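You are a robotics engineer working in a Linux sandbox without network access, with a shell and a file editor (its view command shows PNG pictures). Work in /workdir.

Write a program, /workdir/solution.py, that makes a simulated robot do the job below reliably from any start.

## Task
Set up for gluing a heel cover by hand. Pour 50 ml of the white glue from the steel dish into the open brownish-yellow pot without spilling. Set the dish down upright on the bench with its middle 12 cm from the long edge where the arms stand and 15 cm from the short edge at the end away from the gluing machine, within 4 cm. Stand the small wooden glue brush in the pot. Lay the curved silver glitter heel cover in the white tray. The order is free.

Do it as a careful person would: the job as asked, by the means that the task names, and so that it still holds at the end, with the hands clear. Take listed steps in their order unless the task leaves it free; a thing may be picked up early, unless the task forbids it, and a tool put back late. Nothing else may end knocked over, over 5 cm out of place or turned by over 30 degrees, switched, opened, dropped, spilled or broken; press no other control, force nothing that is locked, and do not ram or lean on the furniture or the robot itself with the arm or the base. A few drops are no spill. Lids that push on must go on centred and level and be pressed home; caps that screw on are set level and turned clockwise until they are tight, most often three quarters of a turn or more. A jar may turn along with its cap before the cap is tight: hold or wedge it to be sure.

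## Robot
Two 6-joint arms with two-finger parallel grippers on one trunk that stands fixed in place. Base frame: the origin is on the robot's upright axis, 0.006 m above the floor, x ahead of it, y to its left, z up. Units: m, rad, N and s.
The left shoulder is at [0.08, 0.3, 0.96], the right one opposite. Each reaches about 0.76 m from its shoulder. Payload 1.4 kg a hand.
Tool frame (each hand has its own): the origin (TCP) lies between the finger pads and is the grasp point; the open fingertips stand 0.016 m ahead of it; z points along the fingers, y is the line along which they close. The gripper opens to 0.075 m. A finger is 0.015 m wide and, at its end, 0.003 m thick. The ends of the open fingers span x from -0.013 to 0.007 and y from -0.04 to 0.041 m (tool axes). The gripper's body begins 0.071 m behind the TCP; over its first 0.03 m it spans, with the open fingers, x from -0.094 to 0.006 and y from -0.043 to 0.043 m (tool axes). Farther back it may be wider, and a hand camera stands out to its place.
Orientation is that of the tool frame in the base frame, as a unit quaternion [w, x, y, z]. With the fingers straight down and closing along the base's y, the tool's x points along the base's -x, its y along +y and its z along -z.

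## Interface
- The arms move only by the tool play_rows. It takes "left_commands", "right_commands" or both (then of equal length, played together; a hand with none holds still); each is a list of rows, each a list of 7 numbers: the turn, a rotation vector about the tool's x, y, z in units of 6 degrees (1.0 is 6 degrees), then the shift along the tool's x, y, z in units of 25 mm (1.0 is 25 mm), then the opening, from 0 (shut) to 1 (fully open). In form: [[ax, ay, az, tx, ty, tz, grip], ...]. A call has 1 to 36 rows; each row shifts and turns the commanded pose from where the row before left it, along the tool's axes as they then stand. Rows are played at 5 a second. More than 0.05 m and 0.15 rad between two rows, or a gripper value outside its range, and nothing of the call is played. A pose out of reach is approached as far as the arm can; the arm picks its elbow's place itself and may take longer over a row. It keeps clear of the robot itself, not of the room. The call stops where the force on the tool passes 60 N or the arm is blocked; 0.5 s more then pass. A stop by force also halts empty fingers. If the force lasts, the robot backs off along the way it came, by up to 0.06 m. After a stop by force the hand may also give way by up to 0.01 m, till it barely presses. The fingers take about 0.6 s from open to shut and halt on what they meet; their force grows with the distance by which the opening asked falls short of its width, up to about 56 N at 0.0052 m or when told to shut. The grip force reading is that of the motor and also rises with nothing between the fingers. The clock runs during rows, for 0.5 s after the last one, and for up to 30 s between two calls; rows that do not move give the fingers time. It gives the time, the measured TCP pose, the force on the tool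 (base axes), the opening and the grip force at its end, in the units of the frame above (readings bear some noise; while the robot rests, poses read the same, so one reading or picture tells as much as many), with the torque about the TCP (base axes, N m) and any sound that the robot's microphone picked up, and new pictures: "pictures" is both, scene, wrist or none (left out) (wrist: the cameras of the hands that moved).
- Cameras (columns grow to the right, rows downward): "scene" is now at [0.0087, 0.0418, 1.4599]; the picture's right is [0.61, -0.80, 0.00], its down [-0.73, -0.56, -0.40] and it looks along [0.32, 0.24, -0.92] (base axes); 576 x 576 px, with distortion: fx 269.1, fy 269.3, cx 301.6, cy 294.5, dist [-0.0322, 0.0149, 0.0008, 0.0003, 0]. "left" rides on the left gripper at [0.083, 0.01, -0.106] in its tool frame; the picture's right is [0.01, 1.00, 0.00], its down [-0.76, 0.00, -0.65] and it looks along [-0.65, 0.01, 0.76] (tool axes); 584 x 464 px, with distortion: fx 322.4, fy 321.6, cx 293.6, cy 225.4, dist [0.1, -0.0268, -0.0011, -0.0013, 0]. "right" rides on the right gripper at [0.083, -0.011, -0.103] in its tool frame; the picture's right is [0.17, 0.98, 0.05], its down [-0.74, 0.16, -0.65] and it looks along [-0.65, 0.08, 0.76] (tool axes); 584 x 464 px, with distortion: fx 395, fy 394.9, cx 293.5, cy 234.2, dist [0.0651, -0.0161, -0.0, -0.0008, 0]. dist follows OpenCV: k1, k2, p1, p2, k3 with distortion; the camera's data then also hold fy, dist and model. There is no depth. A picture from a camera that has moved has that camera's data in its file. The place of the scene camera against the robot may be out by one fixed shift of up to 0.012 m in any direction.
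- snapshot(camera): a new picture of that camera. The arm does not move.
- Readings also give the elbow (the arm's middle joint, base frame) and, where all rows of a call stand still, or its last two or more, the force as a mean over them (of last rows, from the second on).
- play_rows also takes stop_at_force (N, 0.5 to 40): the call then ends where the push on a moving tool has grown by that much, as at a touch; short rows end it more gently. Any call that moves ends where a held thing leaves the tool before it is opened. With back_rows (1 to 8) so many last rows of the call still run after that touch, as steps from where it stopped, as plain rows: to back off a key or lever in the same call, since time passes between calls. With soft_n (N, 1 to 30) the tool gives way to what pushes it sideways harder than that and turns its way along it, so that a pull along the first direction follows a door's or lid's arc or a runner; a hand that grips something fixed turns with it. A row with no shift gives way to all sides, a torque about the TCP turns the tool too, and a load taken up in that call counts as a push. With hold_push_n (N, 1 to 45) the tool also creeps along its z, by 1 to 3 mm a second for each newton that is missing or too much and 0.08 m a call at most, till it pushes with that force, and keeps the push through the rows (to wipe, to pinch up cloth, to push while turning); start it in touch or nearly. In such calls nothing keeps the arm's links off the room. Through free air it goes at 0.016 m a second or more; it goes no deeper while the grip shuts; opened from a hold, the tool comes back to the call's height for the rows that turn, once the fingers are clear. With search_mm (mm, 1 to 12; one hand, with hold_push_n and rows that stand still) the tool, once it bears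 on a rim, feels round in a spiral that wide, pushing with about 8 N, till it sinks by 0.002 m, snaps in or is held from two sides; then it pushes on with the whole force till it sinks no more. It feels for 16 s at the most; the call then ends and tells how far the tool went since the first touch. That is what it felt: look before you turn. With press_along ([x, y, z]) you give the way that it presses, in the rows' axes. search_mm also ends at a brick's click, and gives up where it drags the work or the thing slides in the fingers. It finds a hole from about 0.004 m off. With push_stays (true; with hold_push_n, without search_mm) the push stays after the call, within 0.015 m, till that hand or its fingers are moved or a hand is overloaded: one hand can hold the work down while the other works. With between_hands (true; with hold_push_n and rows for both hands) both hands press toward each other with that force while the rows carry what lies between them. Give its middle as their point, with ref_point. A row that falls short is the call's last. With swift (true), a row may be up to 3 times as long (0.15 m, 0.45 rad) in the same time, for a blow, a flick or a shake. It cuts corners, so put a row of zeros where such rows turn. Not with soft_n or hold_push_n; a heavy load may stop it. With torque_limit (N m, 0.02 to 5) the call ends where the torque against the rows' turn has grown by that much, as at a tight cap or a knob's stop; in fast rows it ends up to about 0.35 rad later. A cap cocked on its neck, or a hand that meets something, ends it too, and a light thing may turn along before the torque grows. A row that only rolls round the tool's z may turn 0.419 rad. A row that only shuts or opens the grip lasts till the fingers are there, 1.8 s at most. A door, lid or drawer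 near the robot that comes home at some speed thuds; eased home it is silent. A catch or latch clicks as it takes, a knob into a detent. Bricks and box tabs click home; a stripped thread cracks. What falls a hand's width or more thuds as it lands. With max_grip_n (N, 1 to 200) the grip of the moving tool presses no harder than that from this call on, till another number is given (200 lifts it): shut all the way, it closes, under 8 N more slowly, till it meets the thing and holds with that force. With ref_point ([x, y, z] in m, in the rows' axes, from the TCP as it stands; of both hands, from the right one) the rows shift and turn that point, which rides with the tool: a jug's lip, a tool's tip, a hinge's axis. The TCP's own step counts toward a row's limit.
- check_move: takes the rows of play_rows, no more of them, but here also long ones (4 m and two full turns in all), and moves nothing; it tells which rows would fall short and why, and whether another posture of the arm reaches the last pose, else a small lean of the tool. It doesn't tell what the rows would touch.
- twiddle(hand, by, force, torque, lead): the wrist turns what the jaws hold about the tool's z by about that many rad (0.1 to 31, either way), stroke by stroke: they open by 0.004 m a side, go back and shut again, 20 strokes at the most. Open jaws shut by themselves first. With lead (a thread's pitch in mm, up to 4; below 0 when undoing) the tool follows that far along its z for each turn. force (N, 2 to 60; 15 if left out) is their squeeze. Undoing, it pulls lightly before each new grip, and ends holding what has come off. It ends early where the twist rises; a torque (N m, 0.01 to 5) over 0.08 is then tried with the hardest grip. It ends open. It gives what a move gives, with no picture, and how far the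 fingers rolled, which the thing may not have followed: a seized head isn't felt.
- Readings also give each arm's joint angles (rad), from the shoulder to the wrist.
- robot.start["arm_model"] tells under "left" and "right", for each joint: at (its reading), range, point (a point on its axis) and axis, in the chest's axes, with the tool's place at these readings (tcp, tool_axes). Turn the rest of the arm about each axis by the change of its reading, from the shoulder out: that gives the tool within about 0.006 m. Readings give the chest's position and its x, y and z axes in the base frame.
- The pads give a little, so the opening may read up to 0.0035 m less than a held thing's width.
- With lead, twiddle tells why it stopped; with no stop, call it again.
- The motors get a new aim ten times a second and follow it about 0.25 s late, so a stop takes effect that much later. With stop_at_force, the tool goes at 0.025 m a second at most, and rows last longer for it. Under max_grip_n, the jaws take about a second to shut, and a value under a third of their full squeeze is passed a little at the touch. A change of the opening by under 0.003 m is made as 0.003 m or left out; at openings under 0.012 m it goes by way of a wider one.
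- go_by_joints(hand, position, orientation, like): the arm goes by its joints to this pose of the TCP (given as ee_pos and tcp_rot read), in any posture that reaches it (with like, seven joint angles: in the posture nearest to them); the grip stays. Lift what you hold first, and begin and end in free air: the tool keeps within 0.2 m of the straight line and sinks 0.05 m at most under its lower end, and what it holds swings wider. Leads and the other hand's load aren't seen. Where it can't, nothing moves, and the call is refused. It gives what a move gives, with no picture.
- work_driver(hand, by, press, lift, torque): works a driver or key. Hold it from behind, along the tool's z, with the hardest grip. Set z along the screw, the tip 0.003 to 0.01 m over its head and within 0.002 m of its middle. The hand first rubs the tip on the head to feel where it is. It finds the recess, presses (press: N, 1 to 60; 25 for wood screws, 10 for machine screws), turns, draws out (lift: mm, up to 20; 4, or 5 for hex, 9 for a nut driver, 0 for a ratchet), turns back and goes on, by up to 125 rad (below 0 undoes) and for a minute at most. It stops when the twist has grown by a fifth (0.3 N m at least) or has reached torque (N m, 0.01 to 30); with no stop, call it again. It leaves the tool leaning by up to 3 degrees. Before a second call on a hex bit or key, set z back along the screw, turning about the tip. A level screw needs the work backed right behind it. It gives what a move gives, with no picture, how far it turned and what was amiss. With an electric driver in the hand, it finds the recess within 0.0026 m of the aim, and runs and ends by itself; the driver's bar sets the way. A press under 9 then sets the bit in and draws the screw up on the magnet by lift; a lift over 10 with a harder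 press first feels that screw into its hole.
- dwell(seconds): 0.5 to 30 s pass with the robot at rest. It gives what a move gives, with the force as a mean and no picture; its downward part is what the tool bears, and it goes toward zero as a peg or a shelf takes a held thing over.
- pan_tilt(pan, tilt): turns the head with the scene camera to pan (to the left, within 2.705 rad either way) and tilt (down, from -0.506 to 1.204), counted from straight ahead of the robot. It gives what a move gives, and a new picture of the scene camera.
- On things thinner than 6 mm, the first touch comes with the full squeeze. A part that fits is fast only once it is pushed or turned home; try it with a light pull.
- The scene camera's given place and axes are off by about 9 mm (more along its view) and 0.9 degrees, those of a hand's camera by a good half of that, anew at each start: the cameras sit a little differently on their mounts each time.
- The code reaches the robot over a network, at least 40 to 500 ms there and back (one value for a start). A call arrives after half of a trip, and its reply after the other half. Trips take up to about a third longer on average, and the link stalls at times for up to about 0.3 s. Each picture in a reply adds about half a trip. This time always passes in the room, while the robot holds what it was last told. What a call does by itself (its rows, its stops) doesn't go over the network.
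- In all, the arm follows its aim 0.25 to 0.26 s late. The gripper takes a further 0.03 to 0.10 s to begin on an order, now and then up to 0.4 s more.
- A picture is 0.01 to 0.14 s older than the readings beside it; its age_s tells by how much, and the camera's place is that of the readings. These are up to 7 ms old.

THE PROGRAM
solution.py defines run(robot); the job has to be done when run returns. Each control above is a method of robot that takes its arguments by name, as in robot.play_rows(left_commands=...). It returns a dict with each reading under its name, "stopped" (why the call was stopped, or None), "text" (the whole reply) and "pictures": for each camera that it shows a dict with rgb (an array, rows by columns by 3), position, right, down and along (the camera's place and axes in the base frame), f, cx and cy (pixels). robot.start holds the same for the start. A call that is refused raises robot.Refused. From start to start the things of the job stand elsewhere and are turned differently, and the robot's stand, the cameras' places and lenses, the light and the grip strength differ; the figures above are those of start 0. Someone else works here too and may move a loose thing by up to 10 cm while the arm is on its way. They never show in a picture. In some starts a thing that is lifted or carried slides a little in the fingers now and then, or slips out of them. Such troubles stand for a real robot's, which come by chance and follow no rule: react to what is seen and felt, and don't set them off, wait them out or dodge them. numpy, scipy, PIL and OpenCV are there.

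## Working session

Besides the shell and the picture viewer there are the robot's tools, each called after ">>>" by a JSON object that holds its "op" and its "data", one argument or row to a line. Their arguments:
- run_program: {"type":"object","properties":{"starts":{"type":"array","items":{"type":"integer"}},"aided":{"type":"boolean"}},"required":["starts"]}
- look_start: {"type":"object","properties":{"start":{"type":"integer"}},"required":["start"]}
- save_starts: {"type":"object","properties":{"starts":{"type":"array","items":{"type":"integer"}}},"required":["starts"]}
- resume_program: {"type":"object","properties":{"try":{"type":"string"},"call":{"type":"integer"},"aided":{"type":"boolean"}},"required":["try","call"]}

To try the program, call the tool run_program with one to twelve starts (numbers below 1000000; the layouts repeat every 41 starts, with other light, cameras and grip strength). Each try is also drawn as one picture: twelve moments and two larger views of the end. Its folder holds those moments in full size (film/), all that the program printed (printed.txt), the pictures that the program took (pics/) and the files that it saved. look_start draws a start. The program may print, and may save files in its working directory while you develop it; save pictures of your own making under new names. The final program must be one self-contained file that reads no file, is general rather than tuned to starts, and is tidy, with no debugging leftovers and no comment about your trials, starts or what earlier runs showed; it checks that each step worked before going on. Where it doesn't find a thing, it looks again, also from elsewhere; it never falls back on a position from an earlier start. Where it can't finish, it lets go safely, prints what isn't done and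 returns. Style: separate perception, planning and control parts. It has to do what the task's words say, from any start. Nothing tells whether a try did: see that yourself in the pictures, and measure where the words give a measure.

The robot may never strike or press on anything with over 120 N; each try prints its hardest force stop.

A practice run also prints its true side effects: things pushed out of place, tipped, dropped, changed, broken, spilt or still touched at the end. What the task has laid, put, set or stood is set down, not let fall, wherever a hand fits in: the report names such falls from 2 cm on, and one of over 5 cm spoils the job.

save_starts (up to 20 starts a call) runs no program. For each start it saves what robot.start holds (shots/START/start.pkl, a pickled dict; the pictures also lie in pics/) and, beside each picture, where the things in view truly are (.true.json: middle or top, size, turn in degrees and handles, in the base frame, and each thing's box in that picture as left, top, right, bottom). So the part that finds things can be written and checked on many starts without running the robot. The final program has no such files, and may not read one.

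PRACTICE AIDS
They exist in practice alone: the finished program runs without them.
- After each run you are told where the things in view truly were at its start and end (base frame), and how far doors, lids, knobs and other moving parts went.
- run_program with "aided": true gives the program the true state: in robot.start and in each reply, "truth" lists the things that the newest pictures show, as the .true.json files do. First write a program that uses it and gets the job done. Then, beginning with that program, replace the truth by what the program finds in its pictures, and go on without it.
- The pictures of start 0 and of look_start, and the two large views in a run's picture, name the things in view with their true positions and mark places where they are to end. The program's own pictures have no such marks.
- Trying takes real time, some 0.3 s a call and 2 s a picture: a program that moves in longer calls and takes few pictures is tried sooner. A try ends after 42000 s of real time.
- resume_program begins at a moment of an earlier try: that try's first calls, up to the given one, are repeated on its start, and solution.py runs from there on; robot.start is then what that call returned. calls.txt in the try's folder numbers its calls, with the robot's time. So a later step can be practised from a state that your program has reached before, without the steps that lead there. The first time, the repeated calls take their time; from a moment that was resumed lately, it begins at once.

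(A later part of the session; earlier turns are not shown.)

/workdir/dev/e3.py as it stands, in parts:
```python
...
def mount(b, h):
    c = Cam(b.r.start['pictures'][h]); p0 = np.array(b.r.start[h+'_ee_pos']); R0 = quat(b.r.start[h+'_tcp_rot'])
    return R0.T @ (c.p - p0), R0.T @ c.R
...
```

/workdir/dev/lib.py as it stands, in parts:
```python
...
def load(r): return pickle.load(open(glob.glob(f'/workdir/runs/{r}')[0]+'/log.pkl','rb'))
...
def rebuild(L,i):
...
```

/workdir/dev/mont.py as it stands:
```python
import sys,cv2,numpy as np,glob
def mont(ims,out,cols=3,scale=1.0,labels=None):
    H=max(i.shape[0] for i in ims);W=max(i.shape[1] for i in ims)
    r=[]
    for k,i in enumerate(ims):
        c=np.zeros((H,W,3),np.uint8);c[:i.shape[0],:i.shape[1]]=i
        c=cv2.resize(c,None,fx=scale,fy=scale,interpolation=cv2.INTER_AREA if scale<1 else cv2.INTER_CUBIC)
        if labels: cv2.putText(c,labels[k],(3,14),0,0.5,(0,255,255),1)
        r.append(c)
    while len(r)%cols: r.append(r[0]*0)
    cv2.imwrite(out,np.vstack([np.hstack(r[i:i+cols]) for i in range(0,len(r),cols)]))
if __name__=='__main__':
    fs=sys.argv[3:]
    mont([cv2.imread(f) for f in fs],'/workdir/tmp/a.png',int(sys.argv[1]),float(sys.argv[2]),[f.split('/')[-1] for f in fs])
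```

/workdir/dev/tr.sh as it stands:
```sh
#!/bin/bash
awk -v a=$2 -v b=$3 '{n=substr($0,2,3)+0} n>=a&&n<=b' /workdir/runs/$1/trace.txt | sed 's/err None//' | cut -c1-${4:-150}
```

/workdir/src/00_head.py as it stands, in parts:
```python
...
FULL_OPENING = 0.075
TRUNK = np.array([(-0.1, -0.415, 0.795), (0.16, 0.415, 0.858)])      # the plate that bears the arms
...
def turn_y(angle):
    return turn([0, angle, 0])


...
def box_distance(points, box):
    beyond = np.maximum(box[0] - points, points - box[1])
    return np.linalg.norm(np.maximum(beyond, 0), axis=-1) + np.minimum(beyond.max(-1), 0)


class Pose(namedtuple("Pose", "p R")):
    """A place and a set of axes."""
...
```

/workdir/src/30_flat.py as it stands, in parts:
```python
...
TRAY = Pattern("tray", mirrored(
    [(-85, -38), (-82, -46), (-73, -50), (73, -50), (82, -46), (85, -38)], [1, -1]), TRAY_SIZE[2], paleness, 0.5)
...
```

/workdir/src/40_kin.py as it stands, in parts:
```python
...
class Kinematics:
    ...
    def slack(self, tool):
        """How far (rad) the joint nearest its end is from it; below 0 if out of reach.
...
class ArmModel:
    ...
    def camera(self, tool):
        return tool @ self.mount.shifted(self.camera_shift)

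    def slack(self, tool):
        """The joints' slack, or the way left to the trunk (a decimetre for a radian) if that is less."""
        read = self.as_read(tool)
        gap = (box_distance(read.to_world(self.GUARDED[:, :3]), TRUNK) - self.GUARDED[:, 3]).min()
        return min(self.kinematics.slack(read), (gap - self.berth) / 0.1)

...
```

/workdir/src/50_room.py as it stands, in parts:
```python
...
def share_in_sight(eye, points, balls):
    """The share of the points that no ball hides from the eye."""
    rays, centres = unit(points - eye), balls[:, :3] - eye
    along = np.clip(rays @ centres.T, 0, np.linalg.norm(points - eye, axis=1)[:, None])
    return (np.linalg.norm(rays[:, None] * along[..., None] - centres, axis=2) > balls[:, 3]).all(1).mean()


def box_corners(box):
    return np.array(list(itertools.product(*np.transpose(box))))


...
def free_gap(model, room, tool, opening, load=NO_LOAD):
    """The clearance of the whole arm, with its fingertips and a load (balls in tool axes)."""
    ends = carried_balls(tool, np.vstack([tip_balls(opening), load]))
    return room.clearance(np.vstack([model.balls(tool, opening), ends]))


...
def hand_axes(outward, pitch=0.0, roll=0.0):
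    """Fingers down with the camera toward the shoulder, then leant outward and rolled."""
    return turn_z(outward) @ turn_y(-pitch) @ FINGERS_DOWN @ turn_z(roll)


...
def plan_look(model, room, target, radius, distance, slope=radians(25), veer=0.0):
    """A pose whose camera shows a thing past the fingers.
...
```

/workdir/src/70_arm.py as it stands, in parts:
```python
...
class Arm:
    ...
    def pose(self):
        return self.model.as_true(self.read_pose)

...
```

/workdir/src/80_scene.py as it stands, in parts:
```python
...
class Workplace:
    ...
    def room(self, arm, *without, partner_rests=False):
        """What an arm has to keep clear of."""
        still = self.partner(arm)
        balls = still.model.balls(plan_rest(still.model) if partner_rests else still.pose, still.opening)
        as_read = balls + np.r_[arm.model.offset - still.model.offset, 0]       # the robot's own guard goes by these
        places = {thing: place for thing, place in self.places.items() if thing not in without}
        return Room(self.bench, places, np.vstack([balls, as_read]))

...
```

```bash
cd /workdir && cat src/40_kin.py src/10_view.py
```

```text
# =============================================================================
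# Planning
# =============================================================================
class Kinematics:
    """Closed-form kinematics of one arm.

    Its angles are: swing, shoulder, elbow, wrist pitch, wrist yaw and roll.
    """

    def __init__(self, model, chest):
        used = [0, 1, 3, 4, 5, 6]
        point = np.array(model["point"])[used] + chest
        axis = np.array(model["axis"])[used]
        tool = Pose(np.array(model["tcp"]) + chest, np.array(model["tool_axes"]).T)
        wrist = point[4] + axis[4] * ((point[5] - point[4]) @ axis[4])
        self.base = np.r_[point[0, :2], point[1, 2]]
        self.lengths = [apart(point[0], point[1]), np.linalg.norm(point[2] - point[1]),
                        np.linalg.norm(point[3] - point[2]), np.linalg.norm(wrist - point[3])]
        self.wrist = tool.to_local(wrist)
        now = self.angles(tool)
        link = turn_z(now[0]) @ turn_y(now[1:4].sum())
        own_axes = [UP, link[:, 1], link[:, 1], link[:, 1], link[:, 0], tool.R[:, 2]]
        sign = np.sign((axis * own_axes).sum(1))
        room = np.array(model["range"])[used] - np.array(model["at"])[used, None]
        self.low, self.high = np.sort(now[:, None] + sign[:, None] * room, axis=1).T
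        self.low[2] = 0.2       # the elbow stays bent

    def angles(self, tool):
        offset, upper, fore, link = self.lengths
        x, y, z = tool.p + tool.R @ self.wrist - self.base
        swing = math.atan2(y, x)
        axes = turn_z(-swing) @ tool.R
        pitch = math.atan2(axes[0, 2], axes[2, 2]) % (2 * math.pi)
        out, rise = math.hypot(x, y) - offset - link * math.sin(pitch), z - link * math.cos(pitch)
        cosine = (out * out + rise * rise - upper ** 2 - fore ** 2) / (2 * upper * fore)
        if abs(cosine) > 1:
            return None
        elbow = math.acos(cosine)
        shoulder = math.atan2(out, rise) - math.atan2(fore * math.sin(elbow), upper + fore * cosine)
        return np.array([swing, shoulder, elbow, pitch - shoulder - elbow,
                         -math.asin(min(1.0, max(-1.0, axes[1, 2]))), math.atan2(axes[1, 0], axes[1, 1])])

    def joints(self, angles):
        """Where the shoulder, the elbow and the two wrist joints are."""
        slopes = np.r_[math.pi / 2, np.cumsum(angles[1:4])]
        out, rise = np.cumsum(self.lengths * np.sin(slopes)), np.cumsum(self.lengths * np.cos(slopes))
        return self.base + out[:, None] * heading(angles[0]) + rise[:, None] * UP

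    def tool(self, angles):
        axes = turn_z(angles[0]) @ turn_y(angles[1:4].sum()) @ turn_x(angles[4]) @ turn_z(angles[5])
        return Pose(self.joints(angles)[-1] - axes @ self.wrist, axes)

    def slack(self, tool):
        """How far (rad) the joint nearest its end is from it; below 0 if out of reach.

        A nearly straight elbow counts by the reach that it has left, a decimetre for a radian.
        """
        angles = self.angles(tool)
        if angles is None:
            return -1.0
        stretch = sum(self.lengths[1:3]) * (math.cos(self.low[2] / 2) - math.cos(angles[2] / 2)) / 0.1
        return min((angles - self.low).min(), (self.high - angles).min(), stretch)


class ArmModel:
    """An arm's reach and bulk, and what has been learnt about the errors of its readings."""

    # Sections of a finger: z, x from, x to, thickness.
    FINGER = np.array([(0.016, -0.001, 0.007, 0.003), (-0.010, -0.016, 0.003, 0.012),
                       (-0.040, -0.042, -0.004, 0.028), (-0.071, -0.075, -0.011, 0.044)])
    # Balls (tool axes) that the robot itself keeps off its trunk.
    GUARDED = np.array([(0.082, 0.0, -0.121, 0.026), (-0.044, 0.0, -0.168, 0.034)] + [
        (x, side * y, z, 0.023) for side in (-1, 1)
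        for x, y, z in ((-0.078, 0.044, -0.06), (-0.007, 0.044, -0.053), (-0.005, 0.028, -0.008))])

    def __init__(self, kinematics, camera):
        self.kinematics = kinematics
        self.mount = camera.pose            # the hand camera in the tool's frame, as given
        top = camera.rays([camera.lens[0, 2], 12])[0]
        self.sight_limit = math.atan2(-top[0], top[2])      # the picture's top, from the tool's z
        self.camera_shift = np.zeros(3)     # the error of that place
        self.droop = np.zeros(3)            # read against true orientation, in the arm's plane
        self.offset = np.zeros(3)           # true against read position
        self.berth = 0.0                    # kept from the trunk, beyond what the robot keeps

    def error(self, tool):
        swing = bearing(tool.to_world(self.kinematics.wrist) - self.kinematics.base)
        return turn(turn_z(swing) @ self.droop)

    def as_read(self, tool):
        return Pose(tool.p - self.offset, self.error(tool.shifted(-self.offset)) @ tool.R)

    def as_true(self, tool):
        return Pose(tool.p + self.offset, self.error(tool).T @ tool.R)

    def learn_upright(self, tool, seen_up):
        """Correct the droop from how a plumb line appears with the tool at this pose."""
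        swing = bearing(tool.to_world(self.kinematics.wrist) - self.kinematics.base)
        self.droop = self.droop + turn_z(-swing) @ turn_vector(turn_onto(UP, seen_up))

    def camera(self, tool):
        return tool @ self.mount.shifted(self.camera_shift)

    def slack(self, tool):
        """The joints' slack, or the way left to the trunk (a decimetre for a radian) if that is less."""
        read = self.as_read(tool)
        gap = (box_distance(read.to_world(self.GUARDED[:, :3]), TRUNK) - self.GUARDED[:, 3]).min()
        return min(self.kinematics.slack(read), (gap - self.berth) / 0.1)

    def outward(self, point):
        return bearing(point - self.kinematics.base)

    def hand_hulls(self, opening, margin=0.002):
        """Convex parts that cover the fingers and the gripper's body (tool axes)."""
        hulls = [np.array(list(itertools.product((-0.094, 0.012), (-0.09, 0.09), (-0.064, -0.10))))]
        for side in (-1, 1):
            for pair in zip(self.FINGER, self.FINGER[1:]):
                hulls.append(np.array([(x, side * (opening / 2 + y), z + margin) for z, a, b, thick in pair
                                       for x in (a - margin, b + margin) for y in (-margin, thick + margin)]))
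        return hulls

    def hand_balls(self, opening):
        """Balls (x, y, z, radius in tool axes) that cover the hand but for the fingers' ends."""
        balls = [(-0.044, 0, -0.125, 0.036), (*(self.mount.p - self.mount.R[:, 2] * 0.01), 0.026),
                 (0.035, 0, -0.105, 0.018)]
        for side in (-1, 1):
            balls += [(-0.014, side * (opening / 2 + 0.008), -0.026, 0.014),
                      (-0.032, side * (opening / 2 + 0.018), -0.055, 0.023)]
            balls += [(x, side * 0.028, -0.087, 0.021) for x in (-0.078, -0.044, -0.010)]
        return np.array(balls)

    def balls(self, tool, opening):
        """Balls that cover the hand and the arm (base frame)."""
        hand = self.hand_balls(opening)
        hand[:, :3] = tool.to_world(hand[:, :3])
        angles = self.kinematics.angles(self.as_read(tool))
        if angles is None:
            return hand
        shoulder, elbow, pitch, wrist = self.kinematics.joints(angles)
        arm = np.vstack([np.linspace(shoulder, elbow, 6)[3:], np.linspace(elbow, pitch, 6)[1:], [wrist]])
        return np.vstack([hand, np.c_[arm, np.full(len(arm), 0.048)]])


# =============================================================================
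# Perception
# =============================================================================
def sample(image, pixels):
    pixels = np.asarray(pixels, np.float32)
    flat = pixels.reshape(-1, pixels.shape[-2], 2)
    values = cv2.remap(image, flat[..., 0], flat[..., 1], cv2.INTER_LINEAR,
                       borderMode=cv2.BORDER_REPLICATE)
    return values.reshape(pixels.shape[:-1] + image.shape[2:])


def blur(image, sigma):
    return cv2.GaussianBlur(np.asarray(image, np.float32), (0, 0), sigma)


def disc(radius):
    size = 2 * int(round(radius)) + 1
    return cv2.getStructuringElement(cv2.MORPH_ELLIPSE, (size, size))


def morph(mask, operation, radius):
    return cv2.morphologyEx(mask.astype(np.uint8), operation, disc(radius)) > 0


def blobs(mask, least):
    """The connected parts of a mask with at least so many cells, largest first."""
    count, labels, stats, _ = cv2.connectedComponentsWithStats(mask.astype(np.uint8))
    order = sorted(range(1, count), key=lambda i: -stats[i, cv2.CC_STAT_AREA])
    return [labels == i for i in order if stats[i, cv2.CC_STAT_AREA] >= least]


def tones(rgb):
    """Lightness, redness and blueness as logarithms, so a colour cast is an offset."""
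    log = np.log(np.asarray(rgb, np.float32) + 6)
    return np.stack([log[..., 1], log[..., 0] - log[..., 1], log[..., 2] - log[..., 1]], -1)


class View:
    """A picture with its camera's pose and lens."""

    def __init__(self, picture):
        self.rgb = np.ascontiguousarray(picture["rgb"], np.uint8)
        left, _, right = np.linalg.svd(np.array([picture[k] for k in ("right", "down", "along")]).T)
        self.pose = Pose(np.array(picture["position"], float), left @ right)
        self.lens = np.array([[picture["f"], 0, picture["cx"]],
                              [0, picture.get("fy", picture["f"]), picture["cy"]], [0, 0, 1.0]])
        self.dist = np.array(picture.get("dist", np.zeros(5)), float)
        self.hidden = np.zeros(self.rgb.shape[:2], np.uint8)    # where the robot is in the way

    def project(self, points):
        local = self.pose.to_local(points)
        depth = np.maximum(local[..., 2], 1e-3)
        x, y = local[..., 0] / depth, local[..., 1] / depth
        k1, k2, p1, p2, k3 = self.dist
        square = x * x + y * y
        r2 = np.minimum(square, 3.5)
        gain = 1 + r2 * (k1 + r2 * (k2 + r2 * k3))
        near = square < 3.5
        u = x * gain + near * (2 * p1 * x * y + p2 * (r2 + 2 * x * x))
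        v = y * gain + near * (p1 * (r2 + 2 * y * y) + 2 * p2 * x * y)
        pixels = np.stack([u, v], -1) * np.diag(self.lens)[:2] + self.lens[:2, 2]
        return np.clip(pixels, -5000, 5000)

    def rays(self, pixels):
        flat = cv2.undistortPoints(np.asarray(pixels, float).reshape(-1, 1, 2), self.lens, self.dist)
        return unit(np.c_[flat[:, 0], np.ones(len(flat))] @ self.pose.R.T)

    def shows(self, pixels):
        """Whether pixels lie in the picture and not behind the robot."""
        size = np.array(self.rgb.shape[1::-1])
        inside = ((pixels > 2) & (pixels < size - 3)).all(-1)
        return inside & (sample(self.hidden, pixels) == 0)

    def hide(self, points):
        """Mark the outline of a convex body as being in the way."""
        hull = cv2.convexHull(self.project(points).astype(np.int32))
        cv2.fillConvexPoly(self.hidden, hull, 255)

    def hide_balls(self, balls):
        corners = unit(np.array([c for c in itertools.product((-1, 0, 1), repeat=3) if any(c)]))
        for ball in balls:
            if self.pose.to_local(ball[:3])[2] > ball[3]:
                self.hide(ball[:3] + corners * ball[3])

    def at_height(self, point, z):
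        """Where the line of sight through a point meets the height z."""
        ray = point - self.pose.p
        return self.pose.p + ray * (z - self.pose.p[2]) / ray[2]


# ---- the fingertips ---------------------------------------------------------
TIP_AHEAD = 0.016
TIP_CORNER = np.array([0.004, 0.0018, TIP_AHEAD])   # in tool axes, beyond half the opening
FINGER_EDGE = np.array([(-2.4, 16), (-2.6, 6), (-1.2, 0), (1.2, 0), (4.4, 6), (7.6, 12),
                        (10.2, 16), (16, 24), (-2.4, 24)]) * 1e-3


def find_fingertip(view, tool, opening, side):
    """The pixel at which one finger ends, or None."""
    cell = 0.00025
    corner = TIP_CORNER * [1, side, 1] + [0, side * opening / 2, 0]
    across, back = np.meshgrid(np.arange(-120, 120) * cell, np.arange(-90, 150) * cell)
    grid = corner + across[..., None] * [0, side, 0] + back[..., None] * unit([-0.82, 0, -0.57])
    pixels = view.project(tool.to_world(grid))
    light = np.log(blur(sample(view.rgb, pixels).max(2), 1.2) + 8)
    slope = [cv2.Sobel(light, -1, 1, 0), cv2.Sobel(light, -1, 0, 1)]
    slope = [s / (np.hypot(*slope) + 0.25) for s in slope]
    finger = np.ones((70, 100), np.float32)
    cv2.fillPoly(finger, [np.round(FINGER_EDGE / cell + [50, 10]).astype(np.int32)], 0.0)
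    edge = [cv2.Sobel(blur(finger, 1.2), -1, 1, 0), cv2.Sobel(blur(finger, 1.2), -1, 0, 1)]
    match = sum(cv2.matchTemplate(s, e, cv2.TM_CCORR) for s, e in zip(slope, edge))
    row, column = np.add(np.unravel_index(match.argmax(), match.shape), (10, 50))
    # From inside the finger, follow the dark run outward until it ends.
    row, column = row + 40, column + 5
    dark = np.median(light[row - 4:row + 12, column - 4:column + 4])
    bright = np.percentile(light[max(row - 65, 0):row - 42, column - 20:column + 10], 30)
    if bright - dark < 0.25:
        return None
    body = morph(light < math.log((math.exp(dark) + math.exp(bright)) / 2), cv2.MORPH_OPEN, 3)
    body[row + 12:], body[:, :column - 30], body[:, column + 35:] = False, False, False
    part = next((b for b in blobs(body, 200) if b[row:row + 12, column].any()), None)
    if part is None:
        return None
    rows, columns = np.nonzero(part)
    end = rows < rows.min() + 4
    if np.ptp(columns[rows < rows.min() + 12]) > 30 or abs(rows.min() + 40 - row) > 28:
        return None
    return pixels[rows.min(), int(round(columns[end].mean()))]


def camera_offset(view, tool, opening):
    """How far a hand camera sits from its given place (tool axes), or None."""
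    tips = [find_fingertip(view, tool, opening, side) for side in (-1, 1)]
    if any(tip is None for tip in tips):
        return None
    corners = np.array([TIP_CORNER * [1, s, 1] + [0, s * opening / 2, 0] for s in (-1, 1)])
    fit = least_squares(lambda d: (view.project(tool.to_world(corners - d)) - tips).ravel(),
                        np.zeros(3), x_scale=0.001)
    return fit.x if abs(fit.fun).max() < 2.5 and np.linalg.norm(fit.x) < 0.018 else None
```

```bash
cd /workdir/dev && cat > t_look.py <<'E'
from lib import *
L=load('022_start26')
idx=[i for i,(n,o) in enumerate(L) if isinstance(o,dict) and 'places' in o]
print(idx[:30])
for i in [j for j in idx if j<=59][-8:]:
    w=rebuild(L,i); a=w.other; room=w.room(a)
    t=w.places[TRAY].p
    try: r=plan_look(a.model,room,t,.09,.34); print(i,t,'ok',r.p,a.model.camera(r).p,a.model.slack(r), a.model.offset, w.hand.pose.p)
    except Trouble as e: print(i,t,e,a.model.offset,a.model.sight_limit, w.hand.pose.p)
E
OMP_NUM_THREADS=1 python t_look.py; cd ..; dev/tr.sh 022_start26 0 57 | cut -c1-200
```

```text
[3, 5, 7, 9, 12, 14, 16, 20, 22, 31, 34, 57, 59, 74, 76, 79, 83, 85, 87, 98, 100, 105, 107, 110, 112, 114, 116, 118, 120, 124]
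14 [0.2493 0.242  0.7825] ok [0.2104 0.2879 0.9885] [0.1821 0.369  1.0906] 0.17653624277814495 [-0.0058  0.0149  0.0101] [ 0.2357 -0.5451  1.0189]
16 [0.2286 0.2476 0.7831] ok [0.2105 0.305  0.9891] [0.2157 0.3907 1.0912] 0.13570399088530616 [-0.0058  0.0149  0.0101] [ 0.2357 -0.5451  1.0189]
20 [0.2286 0.2476 0.7831] ok [0.2105 0.305  0.9891] [0.2157 0.3907 1.0912] 0.13570399088530616 [-0.0058  0.0149  0.0101] [ 0.2357 -0.5451  1.0189]
22 [0.2286 0.2476 0.7831] ok [0.2105 0.305  0.9891] [0.2157 0.3907 1.0912] 0.13570399088530616 [-0.0058  0.0149  0.0101] [ 0.2357 -0.5451  1.0189]
31 [0.2286 0.2476 0.7831] no pose to look from [-0.0058  0.0149 -0.007 ] 0.1349543621808458 [ 0.2357 -0.5451  1.0189]
34 [0.2286 0.2476 0.7831] no pose to look from [-0.0058  0.0149 -0.007 ] 0.1349543621808458 [ 0.2357 -0.5451  1.0189]
57 [0.2286 0.2476 0.7831] no pose to look from [-0.0058  0.0149 -0.0093] 0.1349543621808458 [ 0.2357 -0.5451  1.0189]
59 [0.2276 0.2576 0.7831] no pose to look from [-0.0058  0.0149 -0.0093] 0.1349543621808458 [ 0.2357 -0.5451  1.0189]
[  0    0.0] ===== finding the bench, the dish and the pot
[  3    6.6] note dish [ 0.664 -0.128  0.781] d 0.93 sup 0.97 lev 24.3 ml 78.8 shore 0.50  
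[  3    6.6] note pot [ 0.536 -0.039  0.804] d 0.8 sup 1.00  
[  3    6.6] note heel cover [0.428 0.022 0.761] d 0.81 yaw -114  1.00/0.51 1.02/0.82  
[  3    6.6] note brush [ 0.561 -0.204  0.765] d 0.9 yaw -177  1.02/0.82 1.01/0.69  
[  3    6.6] note tray [0.249 0.237 0.775] d 0.76 yaw -123  1.01/0.69 1.00/0.82  
[  5   17.6] note dish [ 0.651 -0.124  0.788] d 0.41 sup 1.00 lev 24.8 ml 76.3 shore 0.73  [-2.6 -3. ]
[  7   25.5] note dish [ 0.663 -0.123  0.778] d 0.23 sup 0.95 lev 24.5 ml 77.7 shore 0.72  [-1.7 -1.8]
[  7   25.5] scale 1.0334 true {} head [ 0.4  4.6 -8. ] cam [[7.7, 2.9, -0.4]] goal [ 0.717  -0.2567  0.7521]
[  7   25.5] ===== laying the heel cover in the tray
[  7   25.5] plan_cover (0.94, 10, False) 0.1s
[  7   25.5] plan_cover (0.46, 10, False) 0.0s
[  9   32.8] note pot [ 0.528 -0.027  0.804] d 0.24 sup 0.87  [-2.4 -1.8]
[ 12   43.4] note pot [ 0.534 -0.042  0.794] d 0.45 sup 0.98  [-0.9  0.6]
[ 12   43.4] watch offset [-5.8 14.9 10.1] cam [[0.3, -1.6, 2.4]]
[ 14   47.0] note tray [0.229 0.248 0.768] d 0.33 yaw -123  1.00/0.62 1.00/0.62  
[ 14   47.0] cover share 0.01
[ 16   50.5] creased [0.4145 0.0339 0.7531]
[ 16   50.5] note heel cover [0.415 0.034 0.753] d 0.27 yaw -113  1.02/0.69 1.02/0.69  
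[ 16   50.5] plan_cover (0.9, 10, False) 0.1s
[ 20   55.3] note heel cover [0.429 0.032 0.753] d 0.18 yaw -111  1.13/0.75 1.14/0.76  
[ 22   57.4] note heel cover [0.428 0.036 0.753] d 0.17 yaw -110  1.09/0.75 1.09/0.75  
[ 28   65.5] touch_down True left lag [ 0.8 -1.5  5. ] z 34.2 Fz 2.1 M 0.05 g 60.1 0.1
[ 31   68.2] note heel cover [0.415 0.037 0.753] d 0.16 yaw -112  1.01/0.81 1.01/0.81  
[ 34   71.4] note heel cover [0.415 0.036 0.753] d 0.17 yaw -112  1.01/0.82 1.01/0.82  
[ 40   80.2] touch_down True left lag [ 1.8 -1.   7.1] z 19.4 Fz 2.5 M 0.05 g 60.1 0.1
[ 40   80.2] landed [-5.8 14.9 -9.3] [[0.3, -1.6, 2.4]]
[ 46   87.7] press_evenly None left lag [ 3.3 -3.4 29.1] z 13.1 Fz 10.9 M -0.08 g 59.8 0.1
[ 53  101.0] set_grip None left lag [ 9.5 -6.5 29.1] z 13.1 Fz 9.5 M -0.03 g 7.1 34.2
[ 57  108.0] note tray [0.228 0.258 0.768] d 0.19 yaw -122  0.95/0.75 0.95/0.75  
```

```bash
cd /workdir/dev && cat > t_look.py <<'E'
from lib import *
from collections import Counter
L=load('022_start26')
w=rebuild(L,59)
for a in (w.other,w.hand):
    room=w.room(a,partner_rests=True); model=a.model; target=w.places[TRAY].p; radius=.09; distance=.34; slope=radians(25)
    outward, shares = model.outward(target), np.linspace(0.1, 0.7, 7)
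    body = target + box_corners([(-0.4, -0.4, -0.9), (0.4, 0.4, 0)]) * radius
    options = itertools.product((-0.15,0, 0.15, 0.3, 0.6), np.arange(-5, 6) * 0.08, *[np.arange(-7, 9) * math.pi / 8] * 2)
    C=Counter(); good=[]
    for farther, flatter, aside, roll in sorted(options, key=lambda option: np.abs(option) @ [3, 4, 0.4, 0.15]):
        length = distance * (1 + farther)
        slant = max(radians(22), model.sight_limit + math.asin(radius / length))
        sight = hand_axes(outward + aside, slope + flatter, roll)
        eye, axes = target - sight[:, 2] * length, sight @ turn_y(slant)
        tool = Pose(eye - axes @ model.mount.p, axes)
        if model.slack(tool) <= 0.12: C['slack']+=1; continue
        k=(free_gap(model, room, tool, FULL_OPENING) > 0.03, (box_distance(eye + np.outer(shares, target - eye), TRUNK) > shares * radius).all(), share_in_sight(eye, body, room.other_arm) > 0.7)
        C[tuple(map(bool,k))]+=1
        if all(k): good.append(np.round([farther,flatter,aside,roll,model.slack(tool)],2))
    print(a.side,C); print(np.array(good[:12]))
E
OMP_NUM_THREADS=1 python t_look.py; python - <<'E'
import json
for s in range(41):
    try: T={t['name']:t for t in json.load(open(f'/workdir/shots/{s}/pics/000_scene.true.json'))['things']}
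    except Exception as e: print(s,'none'); continue
    print(s,*[ (n.split()[-1],[round(x,2) for x in T[n]['centre'][:2]]) for n in ('white work tray','long glitter heel cover','yellow glue pot','steel glue dish','glue brush') if n in T])
E
```

```text
left Counter({'slack': 13079, (True, False, True): 511, (True, True, True): 389, (False, False, True): 91, (False, True, True): 10})
[[-0.15  0.   -1.57  0.    0.26]
 [-0.15  0.   -1.57 -0.39  0.18]
 [-0.15  0.   -1.57  0.39  0.14]
 [-0.15  0.   -1.96  0.    0.15]
 [-0.15 -0.08 -1.18  0.    0.24]
 [-0.15  0.   -1.96 -0.39  0.18]
 [-0.15  0.    1.96  0.39  0.21]
 [-0.15 -0.08 -1.18 -0.39  0.18]
 [-0.15 -0.08 -1.18  0.39  0.29]
 [-0.15  0.   -1.57  1.57  0.14]
 [ 0.   -0.16  1.57 -0.39  0.14]
 [-0.15 -0.08 -1.18  0.79  0.29]]
right Counter({'slack': 13204, (True, False, True): 309, (True, True, True): 299, (False, False, True): 189, (False, True, True): 79})
[[ 0.    0.    0.39 -1.57  0.27]
 [ 0.    0.    0.39  1.96  0.14]
 [ 0.    0.    0.79 -1.18  0.19]
 [ 0.    0.    0.39  2.36  0.47]
 [ 0.    0.08  0.39 -1.57  0.27]
 [ 0.    0.    0.79  2.75  0.23]
 [ 0.    0.08  0.39  1.96  0.37]
 [ 0.    0.08  0.79 -1.18  0.17]
 [ 0.   -0.08  0.39  2.36  0.45]
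 [ 0.    0.08  0.39  2.36  0.5 ]
 [-0.15  0.    0.39 -1.57  0.28]
 [-0.15  0.    0.39  1.96  0.17]]
0 ('tray', [0.3, 0.13]) ('cover', [0.4, -0.01]) ('pot', [0.54, -0.08]) ('dish', [0.61, -0.23]) ('brush', [0.47, -0.18])
1 ('tray', [0.27, 0.12]) ('cover', [0.37, -0.01]) ('pot', [0.5, -0.1]) ('dish', [0.55, -0.24]) ('brush', [0.43, -0.17])
2 ('tray', [0.28, 0.09]) ('cover', [0.4, -0.01]) ('pot', [0.52, -0.07]) ('dish', [0.61, -0.23]) ('brush', [0.4, -0.12])
3 ('tray', [0.31, 0.06]) ('cover', [0.47, -0.04]) ('pot', [0.61, -0.09]) ('dish', [0.71, -0.19]) ('brush', [0.53, -0.19])
4 ('tray', [0.28, 0.06]) ('cover', [0.38, -0.08]) ('pot', [0.52, -0.18]) ('dish', [0.62, -0.3]) ('brush', [0.44, -0.22])
5 ('tray', [0.27, 0.15]) ('cover', [0.45, 0.01]) ('pot', [0.56, -0.03]) ('dish', [0.7, -0.16]) ('brush', [0.52, -0.13])
6 ('tray', [0.31, 0.08]) ('cover', [0.39, -0.11]) ('pot', [0.48, -0.14]) ('dish', [0.58, -0.25]) ('brush', [0.39, -0.26])
7 ('tray', [0.24, 0.12]) ('cover', [0.42, -0.07]) ('pot', [0.56, -0.11]) ('dish', [0.61, -0.22]) ('brush', [0.46, -0.16])
8 ('tray', [0.27, 0.07]) ('cover', [0.38, -0.05]) ('pot', [0.51, -0.07]) ('dish', [0.61, -0.21]) ('brush', [0.45, -0.15])
9 ('tray', [0.24, 0.17]) ('cover', [0.38, 0.01]) ('pot', [0.54, -0.05]) ('dish', [0.61, -0.19]) ('brush', [0.42, -0.1])
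10 ('tray', [0.29, 0.04]) ('cover', [0.42, -0.06]) ('pot', [0.56, -0.13]) ('dish', [0.63, -0.24]) ('brush', [0.43, -0.17])
11 ('tray', [0.28, 0.06]) ('cover', [0.43, -0.01]) ('pot', [0.56, -0.08]) ('dish', [0.6, -0.25]) ('brush', [0.4, -0.12])
12 ('tray', [0.25, -0.03]) ('cover', [0.36, -0.06]) ('pot', [0.49, -0.07]) ('dish', [0.55, -0.23]) ('brush', [0.41, -0.17])
13 ('tray', [0.26, 0.18]) ('cover', [0.39, 0.0]) ('pot', [0.51, -0.09]) ('dish', [0.59, -0.23]) ('brush', [0.43, -0.15])
14 ('tray', [0.24, 0.12]) ('cover', [0.39, -0.01]) ('pot', [0.53, -0.05]) ('dish', [0.65, -0.16]) ('brush', [0.55, -0.23])
15 ('tray', [0.27, 0.14]) ('cover', [0.44, -0.02]) ('pot', [0.53, -0.06]) ('dish', [0.63, -0.17]) ('brush', [0.5, -0.2])
16 ('tray', [0.22, 0.12]) ('cover', [0.4, -0.05]) ('pot', [0.5, -0.1]) ('dish', [0.65, -0.26]) ('brush', [0.59, -0.18])
17 ('tray', [0.27, 0.14]) ('cover', [0.42, -0.03]) ('pot', [0.59, -0.11]) ('dish', [0.67, -0.2]) ('brush', [0.51, -0.23])
18 ('tray', [0.32, 0.14]) ('cover', [0.39, -0.0]) ('pot', [0.47, -0.05]) ('dish', [0.65, -0.17]) ('brush', [0.53, -0.18])
19 ('tray', [0.34, 0.04]) ('cover', [0.44, -0.11]) ('pot', [0.55, -0.13]) ('dish', [0.66, -0.31]) ('brush', [0.52, -0.27])
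20 ('tray', [0.29, 0.09]) ('cover', [0.36, -0.05]) ('pot', [0.48, -0.12]) ('dish', [0.6, -0.28]) ('brush', [0.37, -0.21])
21 ('tray', [0.26, 0.08]) ('cover', [0.4, -0.09]) ('pot', [0.57, -0.18]) ('dish', [0.65, -0.3]) ('brush', [0.46, -0.23])
22 ('tray', [0.29, 0.23]) ('cover', [0.32, -0.02]) ('pot', [0.38, -0.19]) ('dish', [0.4, -0.3]) ('brush', [0.27, -0.32])
23 ('tray', [0.27, 0.09]) ('cover', [0.45, 0.0]) ('pot', [0.6, -0.04]) ('dish', [0.67, -0.26]) ('brush', [0.51, -0.17])
24 ('tray', [0.29, 0.08]) ('cover', [0.39, -0.07]) ('pot', [0.53, -0.17]) ('dish', [0.62, -0.26]) ('brush', [0.48, -0.27])
25 ('tray', [0.31, 0.07]) ('cover', [0.42, -0.01]) ('pot', [0.55, -0.06]) ('dish', [0.66, -0.17]) ('brush', [0.47, -0.16])
26 ('tray', [0.24, 0.24]) ('cover', [0.41, 0.03]) ('pot', [0.53, -0.04]) ('dish', [0.66, -0.12]) ('brush', [0.56, -0.2])
27 ('tray', [0.29, 0.2]) ('cover', [0.43, -0.03]) ('pot', [0.55, -0.04]) ('dish', [0.57, -0.26]) ('brush', [0.46, -0.15])
28 ('tray', [0.34, 0.21]) ('cover', [0.34, 0.0]) ('pot', [0.38, -0.15]) ('dish', [0.42, -0.29]) ('brush', [0.27, -0.16])
29 ('tray', [0.19, 0.1]) ('cover', [0.36, -0.0]) ('pot', [0.42, -0.09]) ('dish', [0.6, -0.14]) ('brush', [0.54, -0.22])
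30 ('tray', [0.24, 0.09]) ('cover', [0.36, -0.0]) ('pot', [0.51, -0.04]) ('dish', [0.58, -0.25]) ('brush', [0.54, -0.13])
31 ('tray', [0.33, 0.11]) ('cover', [0.39, 0.0]) ('pot', [0.48, -0.06]) ('dish', [0.63, -0.2]) ('brush', [0.4, -0.17])
32 ('tray', [0.25, 0.09]) ('cover', [0.35, -0.09]) ('pot', [0.47, -0.1]) ('dish', [0.57, -0.28]) ('brush', [0.41, -0.29])
33 ('tray', [0.29, 0.17]) ('cover', [0.39, -0.01]) ('pot', [0.5, -0.06]) ('dish', [0.57, -0.28]) ('brush', [0.47, -0.21])
34 ('tray', [0.24, 0.06]) ('cover', [0.36, -0.05]) ('pot', [0.47, -0.1]) ('dish', [0.54, -0.3]) ('brush', [0.39, -0.19])
35 ('tray', [0.22, 0.12]) ('cover', [0.37, -0.05]) ('pot', [0.48, -0.08]) ('dish', [0.56, -0.19]) ('brush', [0.45, -0.24])
36 ('tray', [0.31, 0.11]) ('cover', [0.41, -0.09]) ('pot', [0.51, -0.15]) ('dish', [0.56, -0.4]) ('brush', [0.44, -0.21])
37 ('tray', [0.27, 0.13]) ('cover', [0.47, -0.01]) ('pot', [0.65, -0.05]) ('dish', [0.75, -0.18]) ('brush', [0.56, -0.19])
38 ('tray', [0.33, -0.01]) ('cover', [0.4, -0.13]) ('pot', [0.52, -0.22]) ('dish', [0.6, -0.31]) ('brush', [0.43, -0.31])
39 ('tray', [0.31, 0.12]) ('cover', [0.39, -0.04]) ('pot', [0.45, -0.12]) ('dish', [0.59, -0.18]) ('brush', [0.43, -0.23])
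40 none
```

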